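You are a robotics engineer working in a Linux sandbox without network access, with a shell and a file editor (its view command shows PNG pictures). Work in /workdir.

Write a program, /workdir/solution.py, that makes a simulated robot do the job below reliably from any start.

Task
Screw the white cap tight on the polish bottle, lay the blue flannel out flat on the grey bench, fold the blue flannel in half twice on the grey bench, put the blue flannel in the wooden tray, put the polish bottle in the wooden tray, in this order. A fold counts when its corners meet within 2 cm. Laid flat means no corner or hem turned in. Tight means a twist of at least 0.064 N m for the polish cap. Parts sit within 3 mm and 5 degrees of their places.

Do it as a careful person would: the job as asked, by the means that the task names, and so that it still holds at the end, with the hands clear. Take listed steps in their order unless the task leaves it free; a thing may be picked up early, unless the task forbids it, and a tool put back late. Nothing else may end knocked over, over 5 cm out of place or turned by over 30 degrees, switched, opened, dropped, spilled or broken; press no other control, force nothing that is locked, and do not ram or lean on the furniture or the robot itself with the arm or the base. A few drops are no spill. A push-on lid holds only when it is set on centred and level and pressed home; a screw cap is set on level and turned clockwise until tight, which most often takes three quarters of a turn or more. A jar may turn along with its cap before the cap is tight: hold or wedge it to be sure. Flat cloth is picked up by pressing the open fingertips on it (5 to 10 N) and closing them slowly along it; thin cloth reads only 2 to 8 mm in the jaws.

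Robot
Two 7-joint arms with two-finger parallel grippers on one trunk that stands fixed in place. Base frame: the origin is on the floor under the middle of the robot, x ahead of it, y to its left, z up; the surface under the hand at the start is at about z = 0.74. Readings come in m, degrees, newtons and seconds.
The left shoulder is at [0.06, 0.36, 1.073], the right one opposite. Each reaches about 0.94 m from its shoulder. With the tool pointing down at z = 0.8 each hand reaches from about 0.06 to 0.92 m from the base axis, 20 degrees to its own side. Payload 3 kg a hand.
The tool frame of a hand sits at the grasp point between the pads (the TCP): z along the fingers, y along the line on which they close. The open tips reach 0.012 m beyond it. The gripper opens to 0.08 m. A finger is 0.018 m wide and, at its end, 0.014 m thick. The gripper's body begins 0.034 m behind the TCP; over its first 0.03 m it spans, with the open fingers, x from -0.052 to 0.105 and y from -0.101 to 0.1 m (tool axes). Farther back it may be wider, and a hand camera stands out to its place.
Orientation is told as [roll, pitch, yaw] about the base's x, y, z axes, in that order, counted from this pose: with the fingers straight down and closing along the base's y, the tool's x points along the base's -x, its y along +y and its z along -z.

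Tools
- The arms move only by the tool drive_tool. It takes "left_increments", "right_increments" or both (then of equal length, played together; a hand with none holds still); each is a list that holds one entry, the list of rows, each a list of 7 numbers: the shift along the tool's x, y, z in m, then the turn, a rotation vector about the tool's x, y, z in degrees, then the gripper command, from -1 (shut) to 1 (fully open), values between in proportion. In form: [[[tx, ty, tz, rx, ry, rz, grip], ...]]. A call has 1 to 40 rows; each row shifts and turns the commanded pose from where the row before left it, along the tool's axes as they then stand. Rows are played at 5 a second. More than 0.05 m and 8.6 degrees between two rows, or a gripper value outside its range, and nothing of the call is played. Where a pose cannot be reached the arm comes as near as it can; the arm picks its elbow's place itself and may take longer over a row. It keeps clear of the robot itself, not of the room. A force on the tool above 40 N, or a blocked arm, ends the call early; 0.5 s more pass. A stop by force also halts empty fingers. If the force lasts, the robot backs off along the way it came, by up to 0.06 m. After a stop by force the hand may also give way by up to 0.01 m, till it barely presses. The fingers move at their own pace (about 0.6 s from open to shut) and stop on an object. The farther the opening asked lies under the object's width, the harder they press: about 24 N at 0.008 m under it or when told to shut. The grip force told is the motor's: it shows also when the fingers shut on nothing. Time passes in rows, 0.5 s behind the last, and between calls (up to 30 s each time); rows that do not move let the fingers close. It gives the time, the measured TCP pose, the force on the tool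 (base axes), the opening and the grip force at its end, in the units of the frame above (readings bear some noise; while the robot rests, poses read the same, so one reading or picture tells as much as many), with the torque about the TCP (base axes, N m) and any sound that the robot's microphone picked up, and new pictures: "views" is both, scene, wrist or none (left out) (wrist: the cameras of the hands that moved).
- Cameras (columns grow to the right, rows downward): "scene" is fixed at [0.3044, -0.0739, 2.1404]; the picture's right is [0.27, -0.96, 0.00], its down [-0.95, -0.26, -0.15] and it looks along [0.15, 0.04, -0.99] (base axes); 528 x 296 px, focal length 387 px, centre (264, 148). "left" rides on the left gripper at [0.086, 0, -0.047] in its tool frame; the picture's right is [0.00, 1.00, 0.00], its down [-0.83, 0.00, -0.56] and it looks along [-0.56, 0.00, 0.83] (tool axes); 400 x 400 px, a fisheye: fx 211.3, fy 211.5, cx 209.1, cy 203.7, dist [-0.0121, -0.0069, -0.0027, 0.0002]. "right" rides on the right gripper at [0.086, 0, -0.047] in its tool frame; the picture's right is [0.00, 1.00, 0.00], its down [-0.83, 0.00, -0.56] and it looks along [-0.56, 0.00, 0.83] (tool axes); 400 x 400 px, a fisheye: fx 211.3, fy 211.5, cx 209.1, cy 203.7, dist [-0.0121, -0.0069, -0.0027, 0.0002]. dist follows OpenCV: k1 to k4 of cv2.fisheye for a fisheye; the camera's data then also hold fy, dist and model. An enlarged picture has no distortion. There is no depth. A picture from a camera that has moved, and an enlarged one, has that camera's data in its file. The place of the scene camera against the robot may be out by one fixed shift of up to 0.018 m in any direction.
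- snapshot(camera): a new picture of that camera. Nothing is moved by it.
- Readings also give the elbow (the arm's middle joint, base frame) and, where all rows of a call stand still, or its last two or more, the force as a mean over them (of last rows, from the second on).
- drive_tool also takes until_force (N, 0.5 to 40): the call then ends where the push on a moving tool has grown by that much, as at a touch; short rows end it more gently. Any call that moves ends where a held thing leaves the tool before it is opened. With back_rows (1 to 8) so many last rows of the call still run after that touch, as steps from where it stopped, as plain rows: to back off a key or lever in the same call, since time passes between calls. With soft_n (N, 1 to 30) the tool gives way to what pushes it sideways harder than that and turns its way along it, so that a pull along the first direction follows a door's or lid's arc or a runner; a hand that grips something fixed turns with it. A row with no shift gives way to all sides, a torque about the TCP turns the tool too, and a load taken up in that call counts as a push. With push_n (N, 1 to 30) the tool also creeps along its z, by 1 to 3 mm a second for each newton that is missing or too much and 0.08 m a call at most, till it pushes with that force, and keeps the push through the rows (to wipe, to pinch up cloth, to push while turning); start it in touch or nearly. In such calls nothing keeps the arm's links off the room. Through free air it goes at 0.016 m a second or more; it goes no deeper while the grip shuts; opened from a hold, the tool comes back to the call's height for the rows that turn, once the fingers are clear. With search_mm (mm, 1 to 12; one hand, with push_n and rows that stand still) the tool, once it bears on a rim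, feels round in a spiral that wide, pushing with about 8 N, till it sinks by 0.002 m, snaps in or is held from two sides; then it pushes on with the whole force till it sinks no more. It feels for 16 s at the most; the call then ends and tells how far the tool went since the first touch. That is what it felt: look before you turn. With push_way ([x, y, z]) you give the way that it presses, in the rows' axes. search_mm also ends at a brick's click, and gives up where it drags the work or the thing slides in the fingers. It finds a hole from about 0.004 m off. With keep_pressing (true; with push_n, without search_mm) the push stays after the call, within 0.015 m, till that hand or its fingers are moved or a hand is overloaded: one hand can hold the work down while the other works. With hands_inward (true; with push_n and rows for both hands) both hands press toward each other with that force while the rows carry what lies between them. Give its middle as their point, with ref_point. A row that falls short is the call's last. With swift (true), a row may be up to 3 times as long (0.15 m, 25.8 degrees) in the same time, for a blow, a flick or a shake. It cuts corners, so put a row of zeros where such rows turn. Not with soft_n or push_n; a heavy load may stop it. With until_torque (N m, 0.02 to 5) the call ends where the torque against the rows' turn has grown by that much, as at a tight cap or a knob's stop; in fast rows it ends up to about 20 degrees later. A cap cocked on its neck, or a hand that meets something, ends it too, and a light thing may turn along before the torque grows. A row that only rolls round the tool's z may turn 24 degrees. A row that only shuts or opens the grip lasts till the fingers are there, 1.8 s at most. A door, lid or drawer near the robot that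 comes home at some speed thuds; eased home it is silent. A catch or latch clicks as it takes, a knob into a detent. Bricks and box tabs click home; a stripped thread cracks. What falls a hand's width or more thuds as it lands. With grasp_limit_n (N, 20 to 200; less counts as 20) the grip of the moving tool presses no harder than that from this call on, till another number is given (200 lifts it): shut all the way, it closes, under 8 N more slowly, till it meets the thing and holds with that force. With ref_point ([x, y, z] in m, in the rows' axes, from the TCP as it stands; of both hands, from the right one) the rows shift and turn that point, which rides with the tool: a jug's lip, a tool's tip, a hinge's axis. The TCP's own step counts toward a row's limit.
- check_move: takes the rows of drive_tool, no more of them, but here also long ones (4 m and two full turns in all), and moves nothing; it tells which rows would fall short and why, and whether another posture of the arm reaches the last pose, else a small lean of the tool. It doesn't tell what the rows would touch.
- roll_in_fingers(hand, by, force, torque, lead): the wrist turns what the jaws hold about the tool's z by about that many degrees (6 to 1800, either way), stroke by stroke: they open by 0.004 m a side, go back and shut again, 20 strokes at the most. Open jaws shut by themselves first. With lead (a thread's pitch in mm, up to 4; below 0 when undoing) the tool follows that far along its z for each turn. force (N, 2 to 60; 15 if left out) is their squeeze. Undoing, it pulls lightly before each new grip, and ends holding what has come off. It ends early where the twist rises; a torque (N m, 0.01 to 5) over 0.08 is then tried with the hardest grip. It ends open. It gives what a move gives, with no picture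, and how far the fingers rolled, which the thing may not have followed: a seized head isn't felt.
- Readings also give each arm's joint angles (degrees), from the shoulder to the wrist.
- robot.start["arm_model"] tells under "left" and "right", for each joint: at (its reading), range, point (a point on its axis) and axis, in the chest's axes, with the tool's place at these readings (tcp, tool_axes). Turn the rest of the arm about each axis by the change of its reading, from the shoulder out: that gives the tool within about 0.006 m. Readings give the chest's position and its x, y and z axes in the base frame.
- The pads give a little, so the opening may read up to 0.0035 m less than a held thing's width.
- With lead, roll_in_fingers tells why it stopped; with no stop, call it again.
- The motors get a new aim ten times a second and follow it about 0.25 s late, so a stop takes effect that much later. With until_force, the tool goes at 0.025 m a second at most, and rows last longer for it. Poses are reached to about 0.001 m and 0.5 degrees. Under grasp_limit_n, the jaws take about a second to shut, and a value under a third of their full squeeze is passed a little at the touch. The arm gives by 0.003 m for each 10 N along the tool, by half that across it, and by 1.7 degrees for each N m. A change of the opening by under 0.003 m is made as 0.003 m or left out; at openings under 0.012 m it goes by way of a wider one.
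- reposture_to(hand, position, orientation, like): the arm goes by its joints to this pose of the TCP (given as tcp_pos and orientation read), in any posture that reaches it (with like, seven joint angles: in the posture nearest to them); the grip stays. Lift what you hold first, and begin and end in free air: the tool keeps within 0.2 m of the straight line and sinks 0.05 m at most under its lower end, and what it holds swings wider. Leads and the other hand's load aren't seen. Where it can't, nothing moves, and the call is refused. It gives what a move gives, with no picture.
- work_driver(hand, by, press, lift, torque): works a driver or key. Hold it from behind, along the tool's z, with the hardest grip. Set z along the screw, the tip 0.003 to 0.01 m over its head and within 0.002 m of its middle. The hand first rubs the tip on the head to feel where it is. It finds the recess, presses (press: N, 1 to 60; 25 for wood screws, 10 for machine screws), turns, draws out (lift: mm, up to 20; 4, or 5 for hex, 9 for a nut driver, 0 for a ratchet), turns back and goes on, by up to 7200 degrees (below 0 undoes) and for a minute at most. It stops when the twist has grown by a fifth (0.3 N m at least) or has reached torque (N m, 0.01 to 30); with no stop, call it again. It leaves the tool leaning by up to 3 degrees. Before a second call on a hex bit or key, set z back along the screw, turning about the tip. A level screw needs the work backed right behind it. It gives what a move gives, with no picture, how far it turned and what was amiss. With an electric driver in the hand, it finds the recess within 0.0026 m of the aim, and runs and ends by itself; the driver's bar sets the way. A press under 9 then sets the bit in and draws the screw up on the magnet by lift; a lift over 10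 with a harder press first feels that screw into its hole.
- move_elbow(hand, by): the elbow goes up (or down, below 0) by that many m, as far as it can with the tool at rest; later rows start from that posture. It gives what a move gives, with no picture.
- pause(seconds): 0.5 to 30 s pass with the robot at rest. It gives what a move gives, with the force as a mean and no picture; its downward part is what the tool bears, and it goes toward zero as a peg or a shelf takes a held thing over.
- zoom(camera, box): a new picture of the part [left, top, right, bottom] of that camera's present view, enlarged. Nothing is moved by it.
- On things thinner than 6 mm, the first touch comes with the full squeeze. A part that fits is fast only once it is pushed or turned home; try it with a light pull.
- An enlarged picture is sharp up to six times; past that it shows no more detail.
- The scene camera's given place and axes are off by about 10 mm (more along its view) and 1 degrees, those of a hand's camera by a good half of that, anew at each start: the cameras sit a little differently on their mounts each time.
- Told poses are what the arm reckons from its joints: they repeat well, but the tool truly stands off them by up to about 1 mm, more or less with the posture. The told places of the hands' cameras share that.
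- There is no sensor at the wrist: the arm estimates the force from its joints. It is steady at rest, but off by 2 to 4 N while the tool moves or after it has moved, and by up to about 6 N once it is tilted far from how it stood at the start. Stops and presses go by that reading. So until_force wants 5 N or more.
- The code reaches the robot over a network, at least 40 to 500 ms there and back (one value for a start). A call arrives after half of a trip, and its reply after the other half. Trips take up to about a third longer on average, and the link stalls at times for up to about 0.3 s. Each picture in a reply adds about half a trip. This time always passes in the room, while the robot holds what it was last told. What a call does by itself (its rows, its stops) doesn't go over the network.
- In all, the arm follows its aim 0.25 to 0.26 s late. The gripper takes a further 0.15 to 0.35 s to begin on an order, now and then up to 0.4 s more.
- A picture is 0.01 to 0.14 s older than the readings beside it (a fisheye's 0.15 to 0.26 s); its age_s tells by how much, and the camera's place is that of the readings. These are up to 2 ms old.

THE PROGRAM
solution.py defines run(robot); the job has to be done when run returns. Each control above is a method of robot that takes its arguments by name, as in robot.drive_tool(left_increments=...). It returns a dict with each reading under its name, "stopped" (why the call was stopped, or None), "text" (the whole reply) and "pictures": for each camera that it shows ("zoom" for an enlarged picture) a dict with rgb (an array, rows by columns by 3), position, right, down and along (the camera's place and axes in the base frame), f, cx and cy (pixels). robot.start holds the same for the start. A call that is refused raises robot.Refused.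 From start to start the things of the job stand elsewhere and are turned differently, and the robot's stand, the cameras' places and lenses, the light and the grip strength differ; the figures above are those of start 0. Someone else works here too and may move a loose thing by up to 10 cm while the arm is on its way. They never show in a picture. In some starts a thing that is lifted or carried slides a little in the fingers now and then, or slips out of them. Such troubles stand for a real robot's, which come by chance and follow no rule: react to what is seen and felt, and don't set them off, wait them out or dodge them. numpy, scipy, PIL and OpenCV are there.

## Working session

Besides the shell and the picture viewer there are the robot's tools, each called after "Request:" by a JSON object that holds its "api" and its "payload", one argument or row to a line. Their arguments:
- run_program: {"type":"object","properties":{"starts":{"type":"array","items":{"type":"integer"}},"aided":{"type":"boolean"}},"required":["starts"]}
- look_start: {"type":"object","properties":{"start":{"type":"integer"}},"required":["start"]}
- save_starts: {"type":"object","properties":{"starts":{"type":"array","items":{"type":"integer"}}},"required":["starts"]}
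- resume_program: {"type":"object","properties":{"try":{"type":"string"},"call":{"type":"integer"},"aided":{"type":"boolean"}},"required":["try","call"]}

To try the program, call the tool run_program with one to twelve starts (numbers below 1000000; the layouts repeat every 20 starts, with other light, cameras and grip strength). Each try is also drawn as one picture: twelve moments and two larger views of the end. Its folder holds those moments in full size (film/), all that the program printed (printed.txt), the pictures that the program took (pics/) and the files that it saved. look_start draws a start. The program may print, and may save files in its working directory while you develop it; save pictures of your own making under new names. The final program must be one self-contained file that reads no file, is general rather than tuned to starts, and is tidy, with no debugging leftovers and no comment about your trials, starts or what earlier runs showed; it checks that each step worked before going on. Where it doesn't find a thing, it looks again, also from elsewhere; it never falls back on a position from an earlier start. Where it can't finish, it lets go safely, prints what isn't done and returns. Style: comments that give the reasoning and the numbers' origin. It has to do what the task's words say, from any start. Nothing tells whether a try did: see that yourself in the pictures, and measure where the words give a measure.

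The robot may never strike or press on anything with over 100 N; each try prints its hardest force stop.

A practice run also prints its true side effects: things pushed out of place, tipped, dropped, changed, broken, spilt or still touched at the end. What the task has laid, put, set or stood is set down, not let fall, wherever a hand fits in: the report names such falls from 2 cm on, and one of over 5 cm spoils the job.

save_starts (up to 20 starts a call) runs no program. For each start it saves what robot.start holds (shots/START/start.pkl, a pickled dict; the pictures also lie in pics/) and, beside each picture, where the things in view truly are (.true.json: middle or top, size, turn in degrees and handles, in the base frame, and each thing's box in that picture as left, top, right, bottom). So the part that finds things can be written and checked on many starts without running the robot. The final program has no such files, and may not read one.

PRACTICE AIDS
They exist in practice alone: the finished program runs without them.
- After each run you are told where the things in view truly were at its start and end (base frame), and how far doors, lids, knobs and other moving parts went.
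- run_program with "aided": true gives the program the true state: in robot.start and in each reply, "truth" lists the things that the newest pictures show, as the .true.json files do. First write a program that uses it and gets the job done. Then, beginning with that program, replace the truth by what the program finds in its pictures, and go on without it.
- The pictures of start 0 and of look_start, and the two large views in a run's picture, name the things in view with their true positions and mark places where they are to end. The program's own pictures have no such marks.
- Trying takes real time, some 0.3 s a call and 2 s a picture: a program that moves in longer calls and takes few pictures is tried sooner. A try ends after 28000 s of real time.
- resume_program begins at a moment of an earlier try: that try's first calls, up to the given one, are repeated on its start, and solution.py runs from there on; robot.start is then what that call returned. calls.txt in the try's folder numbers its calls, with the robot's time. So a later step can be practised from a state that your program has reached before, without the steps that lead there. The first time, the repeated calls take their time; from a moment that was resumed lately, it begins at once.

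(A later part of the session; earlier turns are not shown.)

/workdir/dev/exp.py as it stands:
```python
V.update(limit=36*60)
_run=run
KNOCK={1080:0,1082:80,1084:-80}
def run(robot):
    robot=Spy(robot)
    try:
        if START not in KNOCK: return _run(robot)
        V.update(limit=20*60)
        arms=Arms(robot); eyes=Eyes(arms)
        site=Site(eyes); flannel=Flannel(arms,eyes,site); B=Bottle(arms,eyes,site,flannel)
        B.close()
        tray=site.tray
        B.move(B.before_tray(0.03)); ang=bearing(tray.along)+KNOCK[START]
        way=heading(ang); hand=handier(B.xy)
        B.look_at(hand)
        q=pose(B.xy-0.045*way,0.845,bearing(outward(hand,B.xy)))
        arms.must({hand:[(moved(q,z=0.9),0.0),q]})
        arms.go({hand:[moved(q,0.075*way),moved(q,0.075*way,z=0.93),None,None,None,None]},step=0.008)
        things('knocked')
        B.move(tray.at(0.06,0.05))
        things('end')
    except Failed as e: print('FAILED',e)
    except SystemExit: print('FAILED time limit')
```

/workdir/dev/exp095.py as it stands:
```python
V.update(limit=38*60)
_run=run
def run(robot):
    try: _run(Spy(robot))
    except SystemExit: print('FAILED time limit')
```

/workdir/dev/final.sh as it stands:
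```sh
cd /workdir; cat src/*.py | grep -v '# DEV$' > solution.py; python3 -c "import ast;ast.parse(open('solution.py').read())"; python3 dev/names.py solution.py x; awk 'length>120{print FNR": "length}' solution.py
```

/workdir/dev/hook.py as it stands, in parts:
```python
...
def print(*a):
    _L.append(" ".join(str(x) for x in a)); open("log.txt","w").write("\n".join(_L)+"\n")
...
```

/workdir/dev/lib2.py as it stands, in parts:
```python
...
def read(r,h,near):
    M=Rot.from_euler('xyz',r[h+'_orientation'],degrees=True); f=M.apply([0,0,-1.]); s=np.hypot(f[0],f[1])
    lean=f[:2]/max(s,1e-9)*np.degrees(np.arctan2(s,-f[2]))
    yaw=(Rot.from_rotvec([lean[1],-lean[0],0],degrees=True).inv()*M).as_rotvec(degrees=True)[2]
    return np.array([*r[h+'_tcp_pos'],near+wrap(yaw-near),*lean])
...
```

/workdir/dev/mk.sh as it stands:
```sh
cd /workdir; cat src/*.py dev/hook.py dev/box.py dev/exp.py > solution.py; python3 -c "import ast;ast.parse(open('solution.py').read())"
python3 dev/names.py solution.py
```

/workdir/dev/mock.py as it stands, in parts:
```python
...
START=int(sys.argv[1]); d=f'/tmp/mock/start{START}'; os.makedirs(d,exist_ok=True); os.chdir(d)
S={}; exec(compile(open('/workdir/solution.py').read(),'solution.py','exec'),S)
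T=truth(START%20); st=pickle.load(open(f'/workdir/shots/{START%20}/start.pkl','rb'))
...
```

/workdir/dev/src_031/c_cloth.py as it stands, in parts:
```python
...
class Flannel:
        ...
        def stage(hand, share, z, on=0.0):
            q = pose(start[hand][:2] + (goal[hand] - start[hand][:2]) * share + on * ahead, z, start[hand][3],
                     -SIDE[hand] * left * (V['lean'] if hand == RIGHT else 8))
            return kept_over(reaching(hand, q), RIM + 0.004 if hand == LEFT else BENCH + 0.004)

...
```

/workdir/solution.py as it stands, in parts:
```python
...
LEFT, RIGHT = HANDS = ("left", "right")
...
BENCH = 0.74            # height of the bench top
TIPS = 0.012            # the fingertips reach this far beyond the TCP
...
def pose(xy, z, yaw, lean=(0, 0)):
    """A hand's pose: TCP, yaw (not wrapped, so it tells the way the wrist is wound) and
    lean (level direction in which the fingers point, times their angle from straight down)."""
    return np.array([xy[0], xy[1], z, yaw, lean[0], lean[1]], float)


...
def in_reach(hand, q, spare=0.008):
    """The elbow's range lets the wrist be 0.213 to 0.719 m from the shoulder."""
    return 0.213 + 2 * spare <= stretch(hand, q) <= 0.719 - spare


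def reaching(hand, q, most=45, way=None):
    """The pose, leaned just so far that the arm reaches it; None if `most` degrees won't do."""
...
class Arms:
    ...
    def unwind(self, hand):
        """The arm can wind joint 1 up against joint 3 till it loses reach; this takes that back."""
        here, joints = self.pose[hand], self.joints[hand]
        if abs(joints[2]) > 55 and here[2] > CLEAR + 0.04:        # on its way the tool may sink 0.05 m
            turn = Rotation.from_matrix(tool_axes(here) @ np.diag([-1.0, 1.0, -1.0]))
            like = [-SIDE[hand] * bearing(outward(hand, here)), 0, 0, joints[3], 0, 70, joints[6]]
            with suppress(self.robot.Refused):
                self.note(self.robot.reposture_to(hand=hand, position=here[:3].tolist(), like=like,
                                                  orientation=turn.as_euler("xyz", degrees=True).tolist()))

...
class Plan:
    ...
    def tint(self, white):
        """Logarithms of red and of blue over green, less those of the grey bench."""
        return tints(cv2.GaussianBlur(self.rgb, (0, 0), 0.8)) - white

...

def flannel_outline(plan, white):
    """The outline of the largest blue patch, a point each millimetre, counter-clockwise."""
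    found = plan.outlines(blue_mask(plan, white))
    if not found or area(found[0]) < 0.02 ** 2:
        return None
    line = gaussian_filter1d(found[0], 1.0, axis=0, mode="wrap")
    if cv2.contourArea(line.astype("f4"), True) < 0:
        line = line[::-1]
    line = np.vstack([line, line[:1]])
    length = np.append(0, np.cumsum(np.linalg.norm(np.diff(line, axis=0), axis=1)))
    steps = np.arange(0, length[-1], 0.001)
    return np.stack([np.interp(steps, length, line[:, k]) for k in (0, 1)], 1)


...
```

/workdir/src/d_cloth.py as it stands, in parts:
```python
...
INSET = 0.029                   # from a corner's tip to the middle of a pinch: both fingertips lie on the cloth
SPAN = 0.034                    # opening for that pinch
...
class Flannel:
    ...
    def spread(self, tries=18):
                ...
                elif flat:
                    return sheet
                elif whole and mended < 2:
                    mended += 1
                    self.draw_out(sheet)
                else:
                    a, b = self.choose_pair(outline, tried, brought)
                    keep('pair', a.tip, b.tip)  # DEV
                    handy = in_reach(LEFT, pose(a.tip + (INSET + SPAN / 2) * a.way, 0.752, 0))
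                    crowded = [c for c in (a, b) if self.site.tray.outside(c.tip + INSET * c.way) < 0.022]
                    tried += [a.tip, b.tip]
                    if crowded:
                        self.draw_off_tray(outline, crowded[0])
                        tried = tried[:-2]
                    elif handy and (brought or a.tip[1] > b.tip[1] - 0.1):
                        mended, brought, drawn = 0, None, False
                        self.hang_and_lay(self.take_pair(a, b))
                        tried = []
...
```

```bash
cd /workdir && cp dev/exp095.py dev/exp.py && sh dev/mk.sh && timeout 400 python3 dev/mock.py 1076 Stopped Setback spread sheet look 2>&1 | tail -30; grep -v '^ *$' /tmp/mock/start1076/log.txt | cut -c1-170 | grep -v -E '^(drive|go|\[|zoom|snap)' | tail -30; sh dev/final.sh; cmp solution.py dev/solution_102.py
```

```text
1076 t=481
Stopped: the flannel is not laid flat. Not done: lay the flannel flat; fold the flannel twice; put the flannel in the tray; put the bottle in the tray
303 press:847 t447+2.1(0) r[0.507, -0.281, 0.752][0, 0, 0] w34.0 F[0, 0, 0] q[0, 0, 0, 0, 0, 0, 10] the push grew 
304 stroke:856 t450+2.5(0) r[0.507, -0.298, 0.752][0, 0, 0] w7.0 F[0, 0, 0] q[0, 0, 0, 0, 0, 0, 8]  
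305 pinch:868 t451+0.7(0) r[0.507, -0.298, 0.777][0, 0, 0] w7.0 F[0, 0, 0] q[0, 0, 0, 0, 0, 0, 8]  
306 bring_near:979 t451+0.9(0) r[0.507, -0.275, 0.79][0, 0, 0] w7.0 F[0, 0, 0] q[0, 0, 0, 0, 0, 0, 11]  
307 unpinch:902 t454+2.1(0) r[0.507, -0.295, 0.756][0, 0, 0] w7.0 F[0, 0, 0] q[0, 0, 0, 0, 0, 0, 9]  
308 unpinch:903 t455+1.5(0) r[0.507, -0.295, 0.752][0, 0, 0] w7.0 F[0, 0, 0] q[0, 0, 0, 0, 0, 0, 9] the push grew 
309 stroke:856 t458+2.5(0) r[0.507, -0.252, 0.752][0, 0, 0] w34.0 F[0, 0, 0] q[0, 0, 0, 0, 0, 0, 14]  
310 unpinch:905 t458+0.7(0) r[0.507, -0.252, 0.792][0, 0, 0] w34.0 F[0, 0, 0] q[0, 0, 0, 0, 0, 0, 14]  
311 survey:759 t461+2.7(0) r[0.566, -0.352, 1.115][0, 0, 0] w34.0 F[0, 0, 0] q[0, 0, 0, 0, 0, 0, 1]  
312 enlarged:714 t461+0.0(0) l[0.36, 0.62, 1.0][0, 0, 0] w80.0 F[0, 0, 0] q[0, 0, 0, 0, 0, 0, -41] r[0.566, -0.352, 1.115][0, 0, 0] w34.0 F[0, 0, 0] q[0, 0, 0, 0, 0, 0, 1
S look [[0.5073642085973012, -0.2517247302014351, 0.741], [0.41936420859730206, -0.32772473020143517, 0.741], [0.6623642085973015, -0.383724730201435, 0.741], [0.66236420
# sheet [0.218, 0.054, 0.005] [0.0, 0.002, 0.001, 0.008] [127.0, 61.0, 20.0, 20.0] [[0.504, -0.256], [0.419, -0.328], [0.661, -0.381], [0.663, -0.373]]
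313 take:882 check ok
314 take:884 t463+1.7(0) r[0.507, -0.281, 0.95][0, 0, 0] w34.0 F[0, 0, 0] q[0, 0, 0, 0, 0, 0, 10]  
315 take:886 t464+1.7(0) r[0.507, -0.281, 0.86][0, 0, 0] w34.0 F[0, 0, 0] q[0, 0, 0, 0, 0, 0, 10]  
take right 90 [0.508, -0.252] [-0.015, -1.0] 0.5918708465216482
S  [[0.5073642085973012, -0.2517247302014351, 0.741], [0.41936420859730206, -0.32772473020143517, 0.741], [0.6623642085973015, -0.383724730201435, 0.741], [0.662364208597
316 pinch:865 t465+0.7(0) r[0.507, -0.281, 0.82][0, 0, -1] w34.0 F[0, 0, 0] q[0, 0, 0, 0, 0, 0, 11]  
317 press:846 t466+0.9(0) r[0.507, -0.281, 0.762][0, 0, -1] w34.0 F[0, 0, 0] q[0, 0, 0, 0, 0, 0, 11]  
318 press:847 t468+2.1(0) r[0.507, -0.281, 0.752][0, 0, -1] w34.0 F[0, 0, 0] q[0, 0, 0, 0, 0, 0, 11] the push grew 
319 stroke:856 t471+2.5(0) r[0.507, -0.298, 0.752][0, 0, -1] w7.0 F[0, 0, 0] q[0, 0, 0, 0, 0, 0, 9]  
320 pinch:868 t471+0.7(0) r[0.507, -0.298, 0.777][0, 0, -1] w7.0 F[0, 0, 0] q[0, 0, 0, 0, 0, 0, 9]  
321 bring_near:979 t472+0.9(0) r[0.507, -0.275, 0.79][0, 0, -1] w7.0 F[0, 0, 0] q[0, 0, 0, 0, 0, 0, 12]  
322 unpinch:902 t474+2.1(0) r[0.507, -0.295, 0.756][0, 0, -1] w7.0 F[0, 0, 0] q[0, 0, 0, 0, 0, 0, 9]  
323 unpinch:903 t476+1.5(0) r[0.507, -0.295, 0.752][0, 0, -1] w7.0 F[0, 0, 0] q[0, 0, 0, 0, 0, 0, 9] the push grew 
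324 stroke:856 t478+2.5(0) r[0.507, -0.252, 0.752][0, 0, -1] w34.0 F[0, 0, 0] q[0, 0, 0, 0, 0, 0, 14]  
325 unpinch:905 t479+0.7(0) r[0.507, -0.252, 0.792][0, 0, -1] w34.0 F[0, 0, 0] q[0, 0, 0, 0, 0, 0, 14]  
Stopped: the flannel is not laid flat. Not done: lay the flannel flat; fold the flannel twice; put the flannel in the tray; put the bottle in the tray.
326 run:1886 t480+0.9(0) l[0.36, 0.62, 1.0][0, 0, 0] w80.0 F[0, 0, 0] q[0, 0, 0, 0, 0, 0, -41]  
327 run:1886 t481+1.5(0) r[0.507, -0.252, 0.95][0, 0, -1] w80.0 F[0, 0, 0] q[0, 0, 0, 0, 0, 0, 14]  
unused run
```

```bash
cd /workdir && python3 - <<'E'
p='src/d_cloth.py'; s=open(p).read()
old='''                    handy = in_reach(LEFT, pose(a.tip + (INSET + SPAN / 2) * a.way, 0.752, 0))
'''
new='''                    # the left hand may lean a little for a corner that has been brought as near as it goes
                    shut_at = pose(a.tip + (INSET + SPAN / 2) * a.way, BENCH + TIPS, 0)
                    handy = reaching(LEFT, shut_at, 5 if brought else 0) is not None
'''
assert old in s
s=s.replace(old,new); open(p,'w').write(s)
E
sh dev/final.sh; (for s in 1067 1072 1076 1080; do timeout 400 python3 dev/mock.py $s > /tmp/mock_$s.txt 2>&1 & done; wait; tail -n 6 /tmp/mock_1067.txt /tmp/mock_1072.txt /tmp/mock_1076.txt /tmp/mock_1080.txt); rm -r dev/src_102; cp -r src dev/src_102; cp solution.py dev/solution_102.py
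```

```text
unused run
==> /tmp/mock_1067.txt <==
Done.
1067 t=416


==> /tmp/mock_1072.txt <==
Done.
1072 t=419

==> /tmp/mock_1076.txt <==
Done.
1076 t=394


==> /tmp/mock_1080.txt <==
Done.
1080 t=383
```

Request:
{"api": "run_program", "payload": {
  "starts": [2000,2001,2002,2003,2004,2005,2006,2007,2008,2009,2010,2011],
  "aided": false
}}

```text
start 2000: the program ran to its end; ended at 470 s after 188 calls; force stops 0; side effects: none; picture: runs/102_start2000/film.png
truly, at the start (base frame, m): polish bottle middle [0.394, -0.174, 0.792], turned -141.0 degrees; polish cap middle [0.394, -0.019, 0.748], turned 93.0 degrees; blue flannel middle [0.525, -0.335, 0.76], its own corners [[0.427, -0.298, 0.741], [0.526, -0.342, 0.741], [0.657, -0.385, 0.745], [0.472, -0.205, 0.742]], 30% lying open; grey bench top [0.745, 0.118, 0.74], turned -90.0 degrees; care tray top [0.637, -0.014, 0.745], turned -102.0 degrees; black power plug middle [0.513, 0.188, 0.745], turned -170.0 degrees; white power plug middle [0.463, 0.181, 0.745], turned -168.0 degrees; wooden tray middle [0.637, -0.014, 0.752], turned -102.0 degrees; orange patch plug middle [0.413, 0.222, 0.746], turned -160.0 degrees; white power lead middle [0.463, 0.29, 0.742]; black power lead middle [0.513, 0.34, 0.742]; orange patch lead middle [0.413, 0.325, 0.743]; blue patch plug middle [0.363, 0.305, 0.746], turned -162.0 degrees; white power plug middle [0.463, 0.399, 0.745], turned -167.0 degrees; orange patch plug middle [0.413, 0.428, 0.746], turned -160.0 degrees; pedalboard middle [0.656, 0.485, 0.78], turned -90.0 degrees
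truly, at the end (base frame, m): polish bottle middle [0.713, 0.02, 0.797], turned -113.0 degrees; polish cap middle [0.713, 0.02, 0.845], turned -68.0 degrees; blue flannel middle [0.576, 0.006, 0.75], its own corners [[0.481, -0.066, 0.748], [0.482, -0.066, 0.75], [0.486, -0.065, 0.757], [0.487, -0.067, 0.746]], 25% lying open; grey bench top [0.745, 0.118, 0.74], turned -90.0 degrees; care tray top [0.637, -0.014, 0.745], turned -102.0 degrees; wooden tray middle [0.637, -0.014, 0.752], turned -102.0 degrees; red wire reel middle [1.065, -0.015, 0.765], turned -90.0 degrees; black power plug middle [0.513, 0.188, 0.745], turned -170.0 degrees; tailpiece middle [0.675, -0.765, 0.747], turned -94.0 degrees; yellow wire reel middle [1.095, -0.115, 0.765], turned -90.0 degrees; saddle bridge middle [0.675, -0.83, 0.746], turned -85.0 degrees
Setback: stopped in row 25 (left hand): the held thing left the tool; the commanded pose is now the measured one
Done.

start 2001: the program ran to its end; ended at 411 s after 177 calls; force stops 0; side effects: none; picture: runs/102_start2001/film.png
truly, at the start (base frame, m): polish bottle middle [0.41, 0.143, 0.792], turned 175.0 degrees; polish cap middle [0.323, -0.166, 0.748], turned -79.0 degrees; blue flannel middle [0.58, -0.366, 0.763], its own corners [[0.465, -0.386, 0.742], [0.584, -0.436, 0.741], [0.711, -0.37, 0.742], [0.541, -0.248, 0.742]], 26% lying open; grey bench top [0.745, 0.118, 0.74], turned -90.0 degrees; care tray top [0.617, 0.022, 0.745], turned -88.0 degrees; black power plug middle [0.513, 0.188, 0.745], turned -170.0 degrees; white power plug middle [0.463, 0.181, 0.745], turned -168.0 degrees; orange patch plug middle [0.413, 0.222, 0.746], turned -160.0 degrees; white power lead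 middle [0.463, 0.29, 0.742]; wooden tray middle [0.617, 0.022, 0.752], turned -88.0 degrees; black power lead middle [0.513, 0.34, 0.742]; orange patch lead middle [0.413, 0.325, 0.743]; blue patch plug middle [0.363, 0.305, 0.746], turned -162.0 degrees; white power plug middle [0.463, 0.399, 0.745], turned -167.0 degrees
truly, at the end (base frame, m): polish bottle middle [0.687, 0.077, 0.797], turned -154.0 degrees; polish cap middle [0.687, 0.077, 0.845], turned 164.0 degrees; blue flannel middle [0.558, 0.013, 0.75], its own corners [[0.486, -0.085, 0.747], [0.489, -0.084, 0.75], [0.496, -0.088, 0.752], [0.493, -0.085, 0.746]], 26% lying open; grey bench top [0.745, 0.118, 0.74], turned -90.0 degrees; care tray top [0.617, 0.022, 0.745], turned -88.0 degrees; wooden tray middle [0.617, 0.022, 0.752], turned -88.0 degrees; black power plug middle [0.513, 0.188, 0.745], turned -170.0 degrees; red wire reel middle [1.065, -0.015, 0.765], turned -90.0 degrees; white power plug middle [0.463, 0.181, 0.745], turned -168.0 degrees; tailpiece middle [0.675, -0.765, 0.747], turned -94.0 degrees; yellow wire reel middle [1.095, -0.115, 0.765], turned -90.0 degrees; saddle bridge middle [0.675, -0.83, 0.746], turned -85.0 degrees; black power lead middle [0.513, 0.34, 0.742]
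Done.

start 2002: the program ran to its end; ended at 471 s after 192 calls; force stops 0; side effects: none; picture: runs/102_start2002/film.png
truly, at the start (base frame, m): polish bottle middle [0.516, -0.016, 0.792], turned 176.0 degrees; polish cap middle [0.501, 0.062, 0.748], turned 168.0 degrees; blue flannel middle [0.626, -0.328, 0.762], its own corners [[0.529, -0.381, 0.741], [0.64, -0.358, 0.741], [0.775, -0.292, 0.741], [0.554, -0.228, 0.741]], 30% lying open; grey bench top [0.795, 0.168, 0.74], turned -90.0 degrees; care tray top [0.748, 0.082, 0.745], turned -91.0 degrees; black power plug middle [0.563, 0.238, 0.745], turned -170.0 degrees; white power plug middle [0.513, 0.231, 0.745], turned -168.0 degrees; orange patch plug middle [0.463, 0.272, 0.746], turned -160.0 degrees; white power lead middle [0.513, 0.34, 0.742]; black power lead middle [0.563, 0.39, 0.742]; orange patch lead middle [0.463, 0.375, 0.743]; blue patch plug middle [0.413, 0.355, 0.746], turned -162.0 degrees; white power plug middle [0.513, 0.449, 0.745], turned -167.0 degrees; wooden tray middle [0.748, 0.082, 0.752], turned -91.0 degrees; orange patch plug middle [0.463, 0.478, 0.746], turned -160.0 degrees; black power plug middle [0.513, 0.528, 0.745], turned -170.0 degrees
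truly, at the end (base frame, m): polish bottle middle [0.825, 0.128, 0.797], turned -161.0 degrees; polish cap middle [0.825, 0.128, 0.845], turned 24.0 degrees; blue flannel middle [0.693, 0.073, 0.749], its own corners [[0.614, -0.018, 0.757], [0.616, -0.019, 0.758], [0.623, -0.019, 0.758], [0.618, -0.017, 0.746]], 26% lying open; grey bench top [0.795, 0.168, 0.74], turned -90.0 degrees; care tray top [0.748, 0.082, 0.745], turned -91.0 degrees; wooden tray middle [0.748, 0.082, 0.752], turned -91.0 degrees; black power plug middle [0.563, 0.238, 0.745], turned -170.0 degrees; red wire reel middle [1.115, 0.035, 0.765], turned -90.0 degrees; wiring chart middle [0.934, 0.535, 0.948], turned -90.0 degrees; yellow wire reel middle [1.145, -0.065, 0.765], turned -90.0 degrees; tailpiece middle [0.725, -0.715, 0.747], turned -94.0 degrees; saddle bridge middle [0.725, -0.78, 0.746], turned -85.0 degrees
Done.

start 2003: the program ran to its end; ended at 425 s after 177 calls; force stops 0; side effects: none; picture: runs/102_start2003/film.png
truly, at the start (base frame, m): polish bottle middle [0.44, 0.303, 0.792], turned -131.0 degrees; polish cap middle [0.459, -0.03, 0.748], turned -88.0 degrees; blue flannel middle [0.628, -0.258, 0.763], its own corners [[0.536, -0.249, 0.741], [0.633, -0.282, 0.741], [0.773, -0.258, 0.741], [0.571, -0.129, 0.742]], 29% lying open; grey bench top [0.845, 0.218, 0.74], turned -90.0 degrees; care tray top [0.712, 0.104, 0.745], turned -87.0 degrees; orange patch plug middle [0.513, 0.322, 0.746], turned -160.0 degrees; white power plug middle [0.563, 0.281, 0.745], turned -168.0 degrees; white power lead middle [0.563, 0.39, 0.742]; black power plug middle [0.613, 0.288, 0.745], turned -170.0 degrees; orange patch lead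 middle [0.513, 0.425, 0.743]; blue patch plug middle [0.463, 0.405, 0.746], turned -162.0 degrees; black power lead middle [0.613, 0.44, 0.742]; white power plug middle [0.563, 0.499, 0.745], turned -167.0 degrees; orange patch plug middle [0.513, 0.528, 0.746], turned -160.0 degrees; black power plug middle [0.563, 0.578, 0.745], turned -170.0 degrees; blue patch lead middle [0.463, 0.585, 0.743]
truly, at the end (base frame, m): polish bottle middle [0.792, 0.157, 0.797], turned -109.0 degrees; polish cap middle [0.792, 0.157, 0.845], turned 157.0 degrees; blue flannel middle [0.657, 0.099, 0.749], its own corners [[0.587, 0.001, 0.748], [0.589, -0.003, 0.748], [0.594, -0.003, 0.756], [0.594, 0.003, 0.746]], 26% lying open; grey bench top [0.845, 0.218, 0.74], turned -90.0 degrees; care tray top [0.712, 0.104, 0.745], turned -87.0 degrees; wooden tray middle [0.712, 0.104, 0.752], turned -87.0 degrees; black power plug middle [0.613, 0.288, 0.745], turned -170.0 degrees; red wire reel middle [1.165, 0.085, 0.765], turned -90.0 degrees; orange patch plug middle [0.513, 0.322, 0.746], turned -160.0 degrees; black power lead middle [0.613, 0.44, 0.742]
Setback: the cap is not where it was
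Done.

start 2004: the program ran to its end; ended at 457 s after 185 calls; force stops 0; side effects: none; picture: runs/102_start2004/film.png
truly, at the start (base frame, m): polish bottle middle [0.369, -0.093, 0.792], turned 57.0 degrees; polish cap middle [0.367, -0.018, 0.748], turned -88.0 degrees; blue flannel middle [0.528, -0.339, 0.76], its own corners [[0.443, -0.304, 0.741], [0.52, -0.339, 0.741], [0.641, -0.416, 0.741], [0.529, -0.196, 0.742]], 27% lying open; grey bench top [0.745, 0.118, 0.74], turned -90.0 degrees; care tray top [0.617, -0.018, 0.745], turned -87.0 degrees; wooden tray middle [0.617, -0.018, 0.752], turned -87.0 degrees; black power plug middle [0.513, 0.188, 0.745], turned -170.0 degrees; white power plug middle [0.463, 0.181, 0.745], turned -168.0 degrees; white power lead middle [0.463, 0.29, 0.742]; black power lead middle [0.513, 0.34, 0.742]; orange patch plug middle [0.413, 0.222, 0.746], turned -160.0 degrees; orange patch lead middle [0.413, 0.325, 0.743]
truly, at the end (base frame, m): polish bottle middle [0.682, 0.037, 0.797], turned 88.0 degrees; polish cap middle [0.682, 0.037, 0.845], turned 129.0 degrees; blue flannel middle [0.552, -0.011, 0.752], its own corners [[0.47, -0.095, 0.748], [0.47, -0.097, 0.749], [0.47, -0.097, 0.757], [0.48, -0.101, 0.746]], 25% lying open; grey bench top [0.745, 0.118, 0.74], turned -90.0 degrees; care tray top [0.617, -0.018, 0.745], turned -87.0 degrees; wooden tray middle [0.617, -0.018, 0.752], turned -87.0 degrees; red wire reel middle [1.065, -0.015, 0.765], turned -90.0 degrees; black power plug middle [0.513, 0.188, 0.745], turned -170.0 degrees; tailpiece middle [0.675, -0.765, 0.747], turned -94.0 degrees; yellow wire reel middle [1.095, -0.115, 0.765], turned -90.0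 degrees; saddle bridge middle [0.675, -0.83, 0.746], turned -85.0 degrees
Setback: not all plies are in the jaws
Done.

start 2005: the program ran to its end; ended at 564 s after 201 calls; force stops 0; side effects: none; picture: runs/102_start2005/film.png
truly, at the start (base frame, m): polish bottle middle [0.4, 0.237, 0.792], turned 36.0 degrees; polish cap middle [0.41, 0.012, 0.748], turned 6.0 degrees; blue flannel middle [0.505, -0.22, 0.761], its own corners [[0.414, -0.229, 0.741], [0.495, -0.261, 0.741], [0.653, -0.214, 0.742], [0.443, -0.087, 0.741]], 26% lying open; grey bench top [0.695, 0.268, 0.74], turned -90.0 degrees; care tray top [0.633, 0.153, 0.745], turned -90.0 degrees; black power plug middle [0.463, 0.338, 0.745], turned -170.0 degrees; white power plug middle [0.413, 0.331, 0.745], turned -168.0 degrees; orange patch plug middle [0.363, 0.372, 0.746], turned -160.0 degrees; wooden tray middle [0.633, 0.153, 0.752], turned -90.0 degrees; white power lead middle [0.413, 0.44, 0.742]; black power lead middle [0.463, 0.49, 0.742]; orange patch lead middle [0.363, 0.475, 0.743]; blue patch plug middle [0.313, 0.455, 0.746], turned -162.0 degrees; white power plug middle [0.413, 0.549, 0.745], turned -167.0 degrees; orange patch plug middle [0.363, 0.578, 0.746], turned -160.0 degrees
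truly, at the end (base frame, m): polish bottle middle [0.706, 0.203, 0.797], turned 97.0 degrees; polish cap middle [0.706, 0.203, 0.845], turned -103.0 degrees; blue flannel middle [0.574, 0.15, 0.75], its own corners [[0.499, 0.057, 0.748], [0.503, 0.056, 0.757], [0.508, 0.051, 0.761], [0.509, 0.057, 0.746]], 25% lying open; grey bench top [0.695, 0.268, 0.74], turned -90.0 degrees; care tray top [0.633, 0.153, 0.745], turned -90.0 degrees; wooden tray middle [0.633, 0.153, 0.752], turned -90.0 degrees; red wire reel middle [1.015, 0.135, 0.765], turned -90.0 degrees; yellow wire reel middle [1.045, 0.035, 0.765], turned -90.0 degrees; saddle bridge middle [0.625, -0.68, 0.746], turned -85.0 degrees; tailpiece middle [0.625, -0.615, 0.747], turned -94.0 degrees; pickup ring middle [0.745, -0.678, 0.744], turned -92.0 degrees
Setback: not all plies are in the jaws
Setback: stopped in row 7 (left hand): the held thing left the tool; the commanded pose is now the measured one
Done.

start 2006: the program ran to its end; ended at 763 s after 339 calls; force stops 1, the hardest at 40 N; side effects: none; picture: runs/102_start2006/film.png
truly, at the start (base frame, m): polish bottle middle [0.388, -0.249, 0.792], turned -69.0 degrees; polish cap middle [0.295, 0.136, 0.748], turned -64.0 degrees; blue flannel middle [0.446, -0.411, 0.761], its own corners [[0.353, -0.383, 0.741], [0.434, -0.452, 0.741], [0.58, -0.476, 0.741], [0.445, -0.323, 0.742]], 27% lying open; grey bench top [0.695, 0.068, 0.74], turned -90.0 degrees; care tray top [0.507, -0.062, 0.745], turned -84.0 degrees; black power plug middle [0.463, 0.138, 0.745], turned -170.0 degrees; white power plug middle [0.413, 0.131, 0.745], turned -168.0 degrees; wooden tray middle [0.507, -0.062, 0.752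], turned -84.0 degrees; white power lead middle [0.413, 0.24, 0.742]; orange patch plug middle [0.363, 0.172, 0.746], turned -160.0 degrees; black power lead middle [0.463, 0.29, 0.742]
truly, at the end (base frame, m): polish bottle middle [0.565, -0.003, 0.797], turned -14.0 degrees; polish cap middle [0.565, -0.003, 0.845], turned 125.0 degrees; blue flannel middle [0.448, -0.055, 0.751], its own corners [[0.382, -0.151, 0.755], [0.381, -0.152, 0.746], [0.374, -0.149, 0.75], [0.374, -0.149, 0.756]], 25% lying open; grey bench top [0.695, 0.068, 0.74], turned -90.0 degrees; care tray top [0.507, -0.061, 0.745], turned -84.0 degrees; orange patch lead middle [0.363, 0.595, 0.743]; orange patch plug middle [0.363, 0.698, 0.746], turned -160.0 degrees; wooden tray middle [0.507, -0.061, 0.752], turned -84.0 degrees; black power lead middle [0.413, 0.58, 0.742]; white power lead middle [0.463, 0.63, 0.742]; orange patch plug middle [0.363, 0.492, 0.746], turned -160.0 degrees; black power plug middle [0.463, 0.138, 0.745], turned -170.0 degrees; black power plug middle [0.413, 0.732, 0.745], turned -170.0 degrees; white power plug middle [0.463, 0.521, 0.745], turned -168.0 degrees; white power plug middle [0.463, 0.739, 0.745], turned -167.0 degrees; white power plug middle [0.413, 0.131, 0.745], turned -168.0 degrees
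Setback: a finger has come down on the tray's rim
Setback: a corner of the flannel cannot be pinched
Setback: not all plies are in the jaws
Done.

start 2007: the program ran to its end; ended at 487 s after 200 calls; force stops 0; side effects: none; picture: runs/102_start2007/film.png
truly, at the start (base frame, m): polish bottle middle [0.481, -0.01, 0.792], turned -101.0 degrees; polish cap middle [0.36, 0.113, 0.748], turned 0.0 degrees; blue flannel middle [0.601, -0.403, 0.761], its own corners [[0.482, -0.393, 0.741], [0.585, -0.449, 0.741], [0.736, -0.438, 0.741], [0.574, -0.265, 0.741]], 28% lying open; grey bench top [0.745, 0.118, 0.74], turned -90.0 degrees; care tray top [0.717, 0.012, 0.745], turned -79.0 degrees; black power plug middle [0.513, 0.188, 0.745], turned -170.0 degrees; white power plug middle [0.463, 0.181, 0.745], turned -168.0 degrees; wooden tray middle [0.717, 0.012, 0.752], turned -79.0 degrees; white power lead middle [0.463, 0.29, 0.742]; black power lead middle [0.513, 0.34, 0.742]; orange patch plug middle [0.413, 0.222, 0.746], turned -160.0 degrees; orange patch lead middle [0.413, 0.325, 0.743]; white power plug middle [0.463, 0.399, 0.745], turned -167.0 degrees; blue patch plug middle [0.363, 0.305, 0.746], turned -162.0 degrees
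truly, at the end (base frame, m): polish bottle middle [0.78, 0.076, 0.797], turned -28.0 degrees; polish cap middle [0.78, 0.076, 0.845], turned -126.0 degrees; blue flannel middle [0.662, -0.006, 0.75], its own corners [[0.603, -0.111, 0.747], [0.604, -0.109, 0.758], [0.608, -0.11, 0.761], [0.608, -0.109, 0.746]], 25% lying open; grey bench top [0.745, 0.118, 0.74], turned -90.0 degrees; care tray top [0.717, 0.012, 0.745], turned -79.0 degrees; wooden tray middle [0.717, 0.012, 0.752], turned -79.0 degrees; red wire reel middle [1.065, -0.015, 0.765], turned -90.0 degrees; black power plug middle [0.513, 0.188, 0.745], turned -170.0 degrees; tailpiece middle [0.675, -0.765, 0.747], turned -94.0 degrees; yellow wire reel middle [1.095, -0.115, 0.765], turned -90.0 degrees; white power plug middle [0.463, 0.181, 0.745], turned -168.0 degrees; saddle bridge middle [0.675, -0.83, 0.746], turned -85.0 degrees; wiring chart middle [0.884, 0.485, 0.948], turned -90.0 degrees; black power lead middle [0.513, 0.34, 0.742]; white power lead middle [0.463, 0.29, 0.742]
Setback: the cap is not where it was
Done.

start 2008: the program ran to its end; ended at 528 s after 218 calls; force stops 0; side effects: none; picture: runs/102_start2008/film.png
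truly, at the start (base frame, m): polish bottle middle [0.403, 0.234, 0.792], turned 45.0 degrees; polish cap middle [0.437, 0.051, 0.748], turned -119.0 degrees; blue flannel middle [0.472, -0.076, 0.764], its own corners [[0.365, -0.058, 0.741], [0.463, -0.117, 0.745], [0.582, -0.109, 0.741], [0.419, 0.05, 0.759]], 26% lying open; grey bench top [0.695, 0.368, 0.74], turned -90.0 degrees; care tray top [0.619, 0.265, 0.745], turned -88.0 degrees; black power plug middle [0.463, 0.438, 0.745], turned -170.0 degrees; white power plug middle [0.413, 0.431, 0.745], turned -168.0 degrees; orange patch plug middle [0.363, 0.472, 0.746], turned -160.0 degrees; wooden tray middle [0.619, 0.265, 0.752], turned -88.0 degrees; white power lead middle [0.413, 0.54, 0.742]; black power lead middle [0.463, 0.59, 0.742]; orange patch lead middle [0.363, 0.575, 0.743]; blue patch plug middle [0.313, 0.555, 0.746], turned -162.0 degrees; white power plug middle [0.413, 0.649, 0.745], turned -167.0 degrees
truly, at the end (base frame, m): polish bottle middle [0.691, 0.316, 0.797], turned 106.0 degrees; polish cap middle [0.691, 0.316, 0.845], turned 135.0 degrees; blue flannel middle [0.558, 0.255, 0.749], its own corners [[0.485, 0.159, 0.747], [0.485, 0.158, 0.752], [0.49, 0.159, 0.756], [0.489, 0.158, 0.746]], 26% lying open; grey bench top [0.695, 0.368, 0.74], turned -90.0 degrees; care tray top [0.619, 0.265, 0.745], turned -88.0 degrees; wooden tray middle [0.619, 0.265, 0.752], turned -88.0 degrees; red wire reel middle [1.015, 0.235, 0.765], turned -90.0 degrees; saddle bridge middle [0.625, -0.58, 0.746], turned -85.0 degrees; yellow wire reel middle [1.045, 0.135, 0.765], turned -90.0 degrees; tailpiece middle [0.625, -0.515, 0.747], turned -94.0 degrees; wiring chart middle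 [0.833, 0.735, 0.948], turned -90.0 degrees
Done.

start 2009: the program ran to its end; ended at 467 s after 186 calls; force stops 1, the hardest at 40 N; side effects: none; picture: runs/102_start2009/film.png
truly, at the start (base frame, m): polish bottle middle [0.487, 0.132, 0.792], turned -23.0 degrees; polish cap middle [0.476, 0.044, 0.748], turned -137.0 degrees; blue flannel middle [0.569, -0.316, 0.759], its own corners [[0.478, -0.305, 0.741], [0.571, -0.332, 0.741], [0.723, -0.343, 0.741], [0.52, -0.197, 0.744]], 30% lying open; grey bench top [0.795, 0.168, 0.74], turned -90.0 degrees; care tray top [0.721, 0.029, 0.745], turned -92.0 degrees; black power plug middle [0.563, 0.238, 0.745], turned -170.0 degrees; black power lead middle [0.563, 0.39, 0.742]; white power lead middle [0.513, 0.34, 0.742]; white power plug middle [0.513, 0.231, 0.745], turned -168.0 degrees; orange patch plug middle [0.463, 0.272, 0.746], turned -160.0 degrees; orange patch lead middle [0.463, 0.375, 0.743]; white power plug middle [0.513, 0.449, 0.745], turned -167.0 degrees; blue patch plug middle [0.413, 0.355, 0.746], turned -162.0 degrees; pedalboard middle [0.706, 0.535, 0.78], turned -90.0 degrees; orange patch plug middle [0.463, 0.478, 0.746], turned -160.0 degrees; black power plug middle [0.513, 0.528, 0.745], turned -170.0 degrees
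truly, at the end (base frame, m): polish bottle middle [0.801, 0.078, 0.797], turned 3.0 degrees; polish cap middle [0.801, 0.078, 0.845], turned 78.0 degrees; blue flannel middle [0.664, 0.045, 0.752], its own corners [[0.584, -0.04, 0.747], [0.586, -0.045, 0.749], [0.589, -0.049, 0.75], [0.592, -0.038, 0.746]], 25% lying open; grey bench top [0.795, 0.168, 0.74], turned -90.0 degrees; care tray top [0.721, 0.029, 0.745], turned -92.0 degrees; wooden tray middle [0.721, 0.029, 0.752], turned -92.0 degrees; red wire reel middle [1.115, 0.035, 0.765], turned -90.0 degrees; yellow wire reel middle [1.145, -0.065, 0.765], turned -90.0 degrees; tailpiece middle [0.725, -0.715, 0.747], turned -94.0 degrees; saddle bridge middle [0.725, -0.78, 0.746], turned -85.0 degrees; black power lead middle [0.563, 0.39, 0.742]
Setback: not all plies are in the jaws
Done.

start 2010: the program ran to its end; ended at 439 s after 188 calls; force stops 0; side effects: none; picture: runs/102_start2010/film.png
truly, at the start (base frame, m): polish bottle middle [0.317, 0.033, 0.792], turned -2.0 degrees; polish cap middle [0.322, -0.068, 0.748], turned -65.0 degrees; blue flannel middle [0.526, -0.468, 0.763], its own corners [[0.434, -0.427, 0.75], [0.52, -0.464, 0.741], [0.678, -0.508, 0.741], [0.494, -0.341, 0.741]], 29% lying open; grey bench top [0.695, 0.068, 0.74], turned -90.0 degrees; care tray top [0.544, -0.04, 0.745], turned -93.0 degrees; black power plug middle [0.463, 0.138, 0.745], turned -170.0 degrees; white power plug middle [0.413, 0.131, 0.745], turned -168.0 degrees; wooden tray middle [0.544, -0.04, 0.752], turned -93.0 degrees; white power lead middle [0.413, 0.24, 0.742]; orange patch plug middle [0.363, 0.172, 0.746], turned -160.0 degrees; black power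 lead middle [0.463, 0.29, 0.742]; orange patch lead middle [0.363, 0.275, 0.743]; blue patch plug middle [0.313, 0.255, 0.746], turned -162.0 degrees; white power plug middle [0.413, 0.349, 0.745], turned -167.0 degrees
truly, at the end (base frame, m): polish bottle middle [0.621, 0.008, 0.797], turned 138.0 degrees; polish cap middle [0.621, 0.008, 0.845], turned -98.0 degrees; blue flannel middle [0.485, -0.04, 0.75], its own corners [[0.404, -0.127, 0.749], [0.405, -0.132, 0.751], [0.408, -0.133, 0.757], [0.411, -0.128, 0.746]], 25% lying open; grey bench top [0.695, 0.068, 0.74], turned -90.0 degrees; care tray top [0.544, -0.04, 0.745], turned -93.0 degrees; wooden tray middle [0.544, -0.04, 0.752], turned -93.0 degrees; black power plug middle [0.463, 0.138, 0.745], turned -170.0 degrees; red wire reel middle [1.015, -0.065, 0.765], turned -90.0 degrees; tailpiece middle [0.625, -0.815, 0.747], turned -94.0 degrees; white power plug middle [0.413, 0.131, 0.745], turned -168.0 degrees; saddle bridge middle [0.625, -0.88, 0.746], turned -85.0 degrees; yellow wire reel middle [1.045, -0.165, 0.765], turned -90.0 degrees; white power lead middle [0.413, 0.24, 0.742]
Setback: not all plies are in the jaws
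Done.

start 2011: the program ran to its end; ended at 645 s after 283 calls; force stops 1, the hardest at 40 N; side effects: none; picture: runs/102_start2011/film.png
truly, at the start (base frame, m): polish bottle middle [0.545, -0.062, 0.792], turned 104.0 degrees; polish cap middle [0.501, 0.181, 0.748], turned 133.0 degrees; blue flannel middle [0.633, -0.283, 0.763], its own corners [[0.533, -0.324, 0.741], [0.627, -0.351, 0.742], [0.698, -0.316, 0.786], [0.608, -0.183, 0.741]], 24% lying open; grey bench top [0.845, 0.218, 0.74], turned -90.0 degrees; care tray top [0.766, 0.106, 0.745], turned -79.0 degrees; black power plug middle [0.613, 0.288, 0.745], turned -170.0 degrees; white power plug middle [0.563, 0.281, 0.745], turned -168.0 degrees; orange patch plug middle [0.513, 0.322, 0.746], turned -160.0 degrees; white power lead middle [0.563, 0.39, 0.742]; black power lead middle [0.613, 0.44, 0.742]; orange patch lead middle [0.513, 0.425, 0.743]; blue patch plug middle [0.463, 0.405, 0.746], turned -162.0 degrees; white power plug middle [0.563, 0.499, 0.745], turned -167.0 degrees; orange patch plug middle [0.513, 0.528, 0.746], turned -160.0 degrees; wooden tray middle [0.766, 0.106, 0.752], turned -79.0 degrees; black power plug middle [0.563, 0.578, 0.745], turned -170.0 degrees
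truly, at the end (base frame, m): polish bottle middle [0.837, 0.17, 0.797], turned 133.0 degrees; polish cap middle [0.837, 0.17, 0.845], turned -37.0 degrees; blue flannel middle [0.716, 0.088, 0.75], its own corners [[0.666, -0.019, 0.754], [0.664, -0.018, 0.746], [0.66, -0.019, 0.753], [0.659, -0.017, 0.753]], 26% lying open; grey bench top [0.845, 0.218, 0.74], turned -90.0 degrees; care tray top [0.766, 0.106, 0.745], turned -79.0 degrees; wooden tray middle [0.766, 0.106, 0.752], turned -79.0 degrees; black power plug middle [0.613, 0.288, 0.745], turned -170.0 degrees; white power plug middle [0.563, 0.281, 0.745], turned -168.0 degrees; red wire reel middle [1.165, 0.085, 0.765], turned -90.0 degrees; white power lead middle [0.563, 0.39, 0.742]; black power lead middle [0.613, 0.44, 0.742]; orange patch plug middle [0.513, 0.322, 0.746], turned -160.0 degrees; wiring chart middle [0.984, 0.585, 0.948], turned -90.0 degrees
Done.
```

```bash
cd /workdir && python3 - <<'E'
import numpy as np
C={2000:[[0.481,-0.066,0.748],[0.482,-0.066,0.75],[0.486,-0.065,0.757],[0.487,-0.067,0.746]],
2001:[[0.486,-0.085,0.747],[0.489,-0.084,0.75],[0.496,-0.088,0.752],[0.493,-0.085,0.746]],
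2002:[[0.614,-0.018,0.757],[0.616,-0.019,0.758],[0.623,-0.019,0.758],[0.618,-0.017,0.746]],
2003:[[0.587,0.001,0.748],[0.589,-0.003,0.748],[0.594,-0.003,0.756],[0.594,0.003,0.746]],
2004:[[0.47,-0.095,0.748],[0.47,-0.097,0.749],[0.47,-0.097,0.757],[0.48,-0.101,0.746]],
2005:[[0.499,0.057,0.748],[0.503,0.056,0.757],[0.508,0.051,0.761],[0.509,0.057,0.746]],
2006:[[0.382,-0.151,0.755],[0.381,-0.152,0.746],[0.374,-0.149,0.75],[0.374,-0.149,0.756]],
2007:[[0.603,-0.111,0.747],[0.604,-0.109,0.758],[0.608,-0.11,0.761],[0.608,-0.109,0.746]],
2008:[[0.485,0.159,0.747],[0.485,0.158,0.752],[0.49,0.159,0.756],[0.489,0.158,0.746]],
2009:[[0.584,-0.04,0.747],[0.586,-0.045,0.749],[0.589,-0.049,0.75],[0.592,-0.038,0.746]],
2010:[[0.404,-0.127,0.749],[0.405,-0.132,0.751],[0.408,-0.133,0.757],[0.411,-0.128,0.746]],
2011:[[0.666,-0.019,0.754],[0.664,-0.018,0.746],[0.66,-0.019,0.753],[0.659,-0.017,0.753]]}
for k,c in C.items():
    c=np.array(c); print(k, round(1000*np.linalg.norm(c[:,None]-c,axis=-1).max(),1))
E
ls runs/102_start2000 runs/102_start2000/film; ls runs/102_start2000/pics | tail -5; head -5 runs/102_start2000/calls.txt
```

```text
2000 11.2
2001 11.6
2002 13.2
2003 11.7
2004 15.4
2005 16.9
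2006 12.6
2007 15.0
2008 10.3
2009 12.1
2010 12.4
2011 8.7
runs/102_start2000:
calls.txt
film
film.png
pics
printed.txt
solution.py

runs/102_start2000/film:
00_0s.png
01_26s.png
02_44s.png
03_68s.png
04_93s.png
05_121s.png
06_148s.png
07_191s.png
08_244s.png
09_315s.png
10_376s.png
11_470s.png
216_left.png
217_left.json
217_left.png
226_left.json
226_left.png
1 2.2 s drive_tool
2 4.1 s drive_tool
3 6.4 s drive_tool
4 8.8 s drive_tool
5 11.1 s drive_tool
```

View /workdir/runs/102_start2005/film.png

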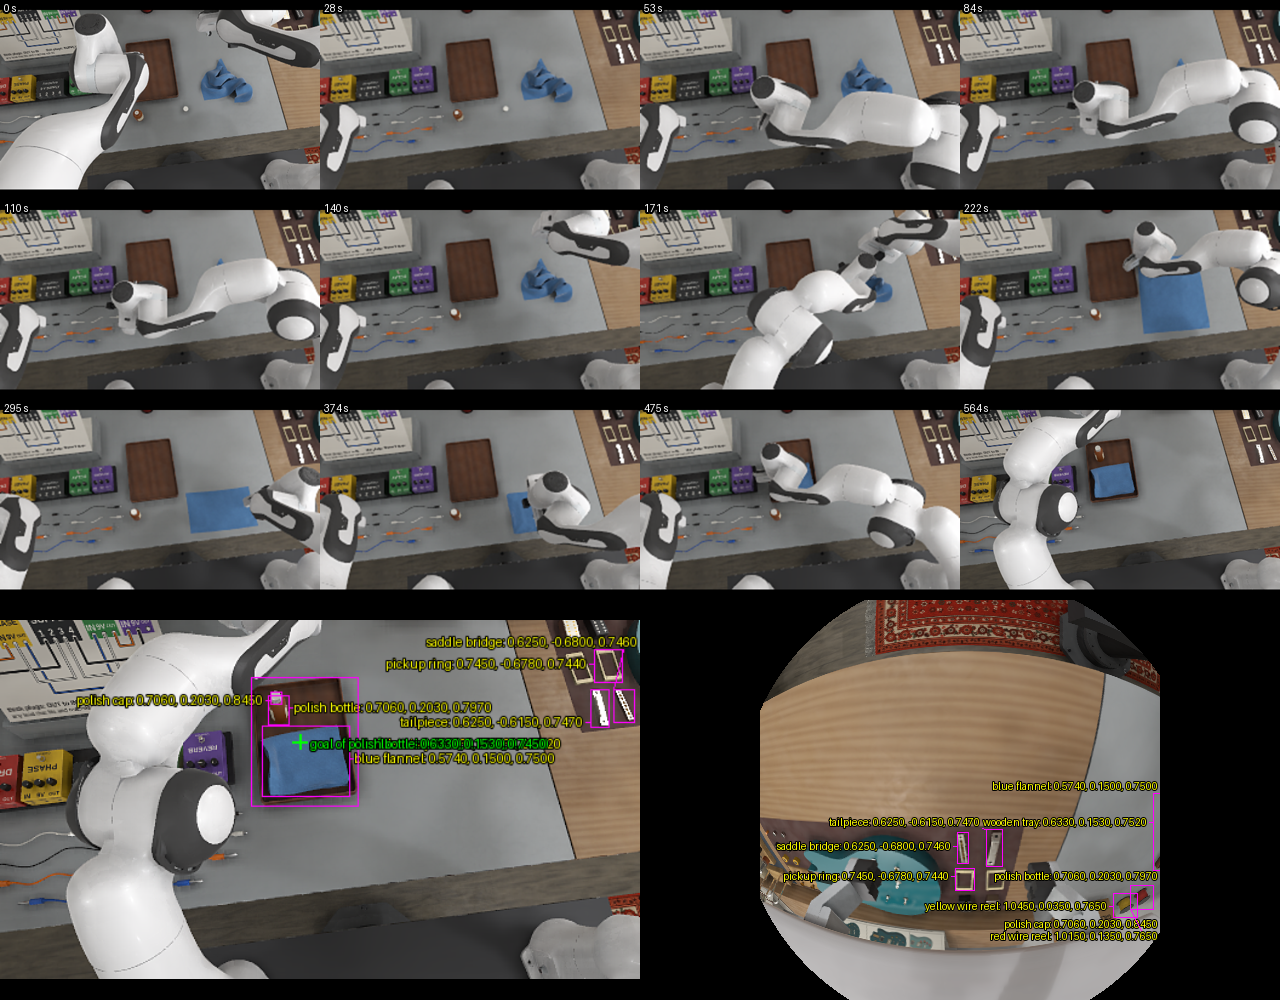

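```bash
cd /workdir && cat > dev/stage.py <<'E'
# montage of the flat / once / twice / tray looks of final runs: python3 dev/stage.py 'runs/102_*' out.png
import sys,glob,json,numpy as np,cv2
S={}; exec(compile(open('/workdir/solution.py').read(),'solution.py','exec'),S)
def load(p):
    d=json.load(open(p[:-4]+'.json')); d={k:(np.array(v) if isinstance(v,list) and k!='dist' else v) for k,v in d.items()}
    d['rgb']=cv2.imread(p)[...,::-1].copy(); return d
rows=[]
for run in sorted(sum([glob.glob(g) for g in sys.argv[2:]],[])):
    found=[]
    for p in sorted(glob.glob(run+'/pics/*zoom*.png')):
        d=load(p); a=d['along']; mid=d['position'][:2]+a[:2]*(0.742-d['position'][2])/a[2]
        plan=S['Plan']([d],mid,0.3,below=5)
        t=plan.tint(0)[plan.seen]; g=t[(t[:,1]-t[:,0]<0.25)&(t[:,1]-t[:,0]>-0.25)]
        if len(g)<100: continue
        o=S['flannel_outline'](plan,np.median(g,0))
        if o is None: continue
        sh=S['Sheet'](o); found.append((p,sh,S['area'](o),d))
    def last(f):
        c=[x for x in found if f(x[1])]; return c
    flat=last(lambda s:abs(s.length-.392)<.025 and abs(s.width-.314)<.025)
    once=last(lambda s:abs(s.length-.196)<.025 and abs(s.width-.314)<.025 and s.dent<.015)
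    tw=last(lambda s:abs(max(s.length,s.width)-.196)<.025 and abs(min(s.length,s.width)-.157)<.025 and s.dent<.02)
    tw=[x for x in tw if once and x[0]>once[-1][0]]
    pick=[flat[-3] if len(flat)>2 else None,once[-1] if once else None,tw[0] if tw else None,found[-1]]
    tiles=[]
    for x,h in zip(pick,(.23,.2,.14,.14)):
        if x is None: tiles.append(np.zeros((300,300,3),'u1')); continue
        p,sh,_,d=x; pl=S['Plan']([d],sh.middle,h,grain=2*h/300,below=5); im=np.ascontiguousarray(pl.rgb.clip(0,255).astype('u1').transpose(1,0,2)[::-1,::-1])
        im=np.clip(im*(150/np.percentile(im,90)),0,255).astype('u1')
        cv2.putText(im,f"{run[-4:]} {p.split('/')[-1][:3]} {sh.length*1e3:.0f}x{sh.width*1e3:.0f} g{sh.gaps.max()*1e3:.0f}",(3,14),0,.45,(255,255,0),1); tiles.append(im)
    rows.append(np.vstack(tiles))
cv2.imwrite(sys.argv[1],np.hstack(rows)[...,::-1])
E
ls runs/102_start2000/pics | grep zoom | head -3; cat runs/102_start2000/pics/$(ls runs/102_start2000/pics | grep 'zoom.*json' | head -1) | head -c 600; echo
python3 dev/stage.py dev/m.png 'runs/102_start200[0-5]' & python3 dev/stage.py dev/m2.png 'runs/102_start200[6-9]' 'runs/102_start201*'; wait
```

```text
086_zoom.json
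086_zoom.png
124_zoom.json
{"position": [0.4993, -0.4346, 1.1636], "right": [-0.8051, 0.5933, -0.0006], "down": [0.4902, 0.6659, 0.5624], "along": [0.3341, 0.4524, -0.8269], "f": 470.1, "cx": 144.2, "cy": 408.1, "age_s": 0.209}
```

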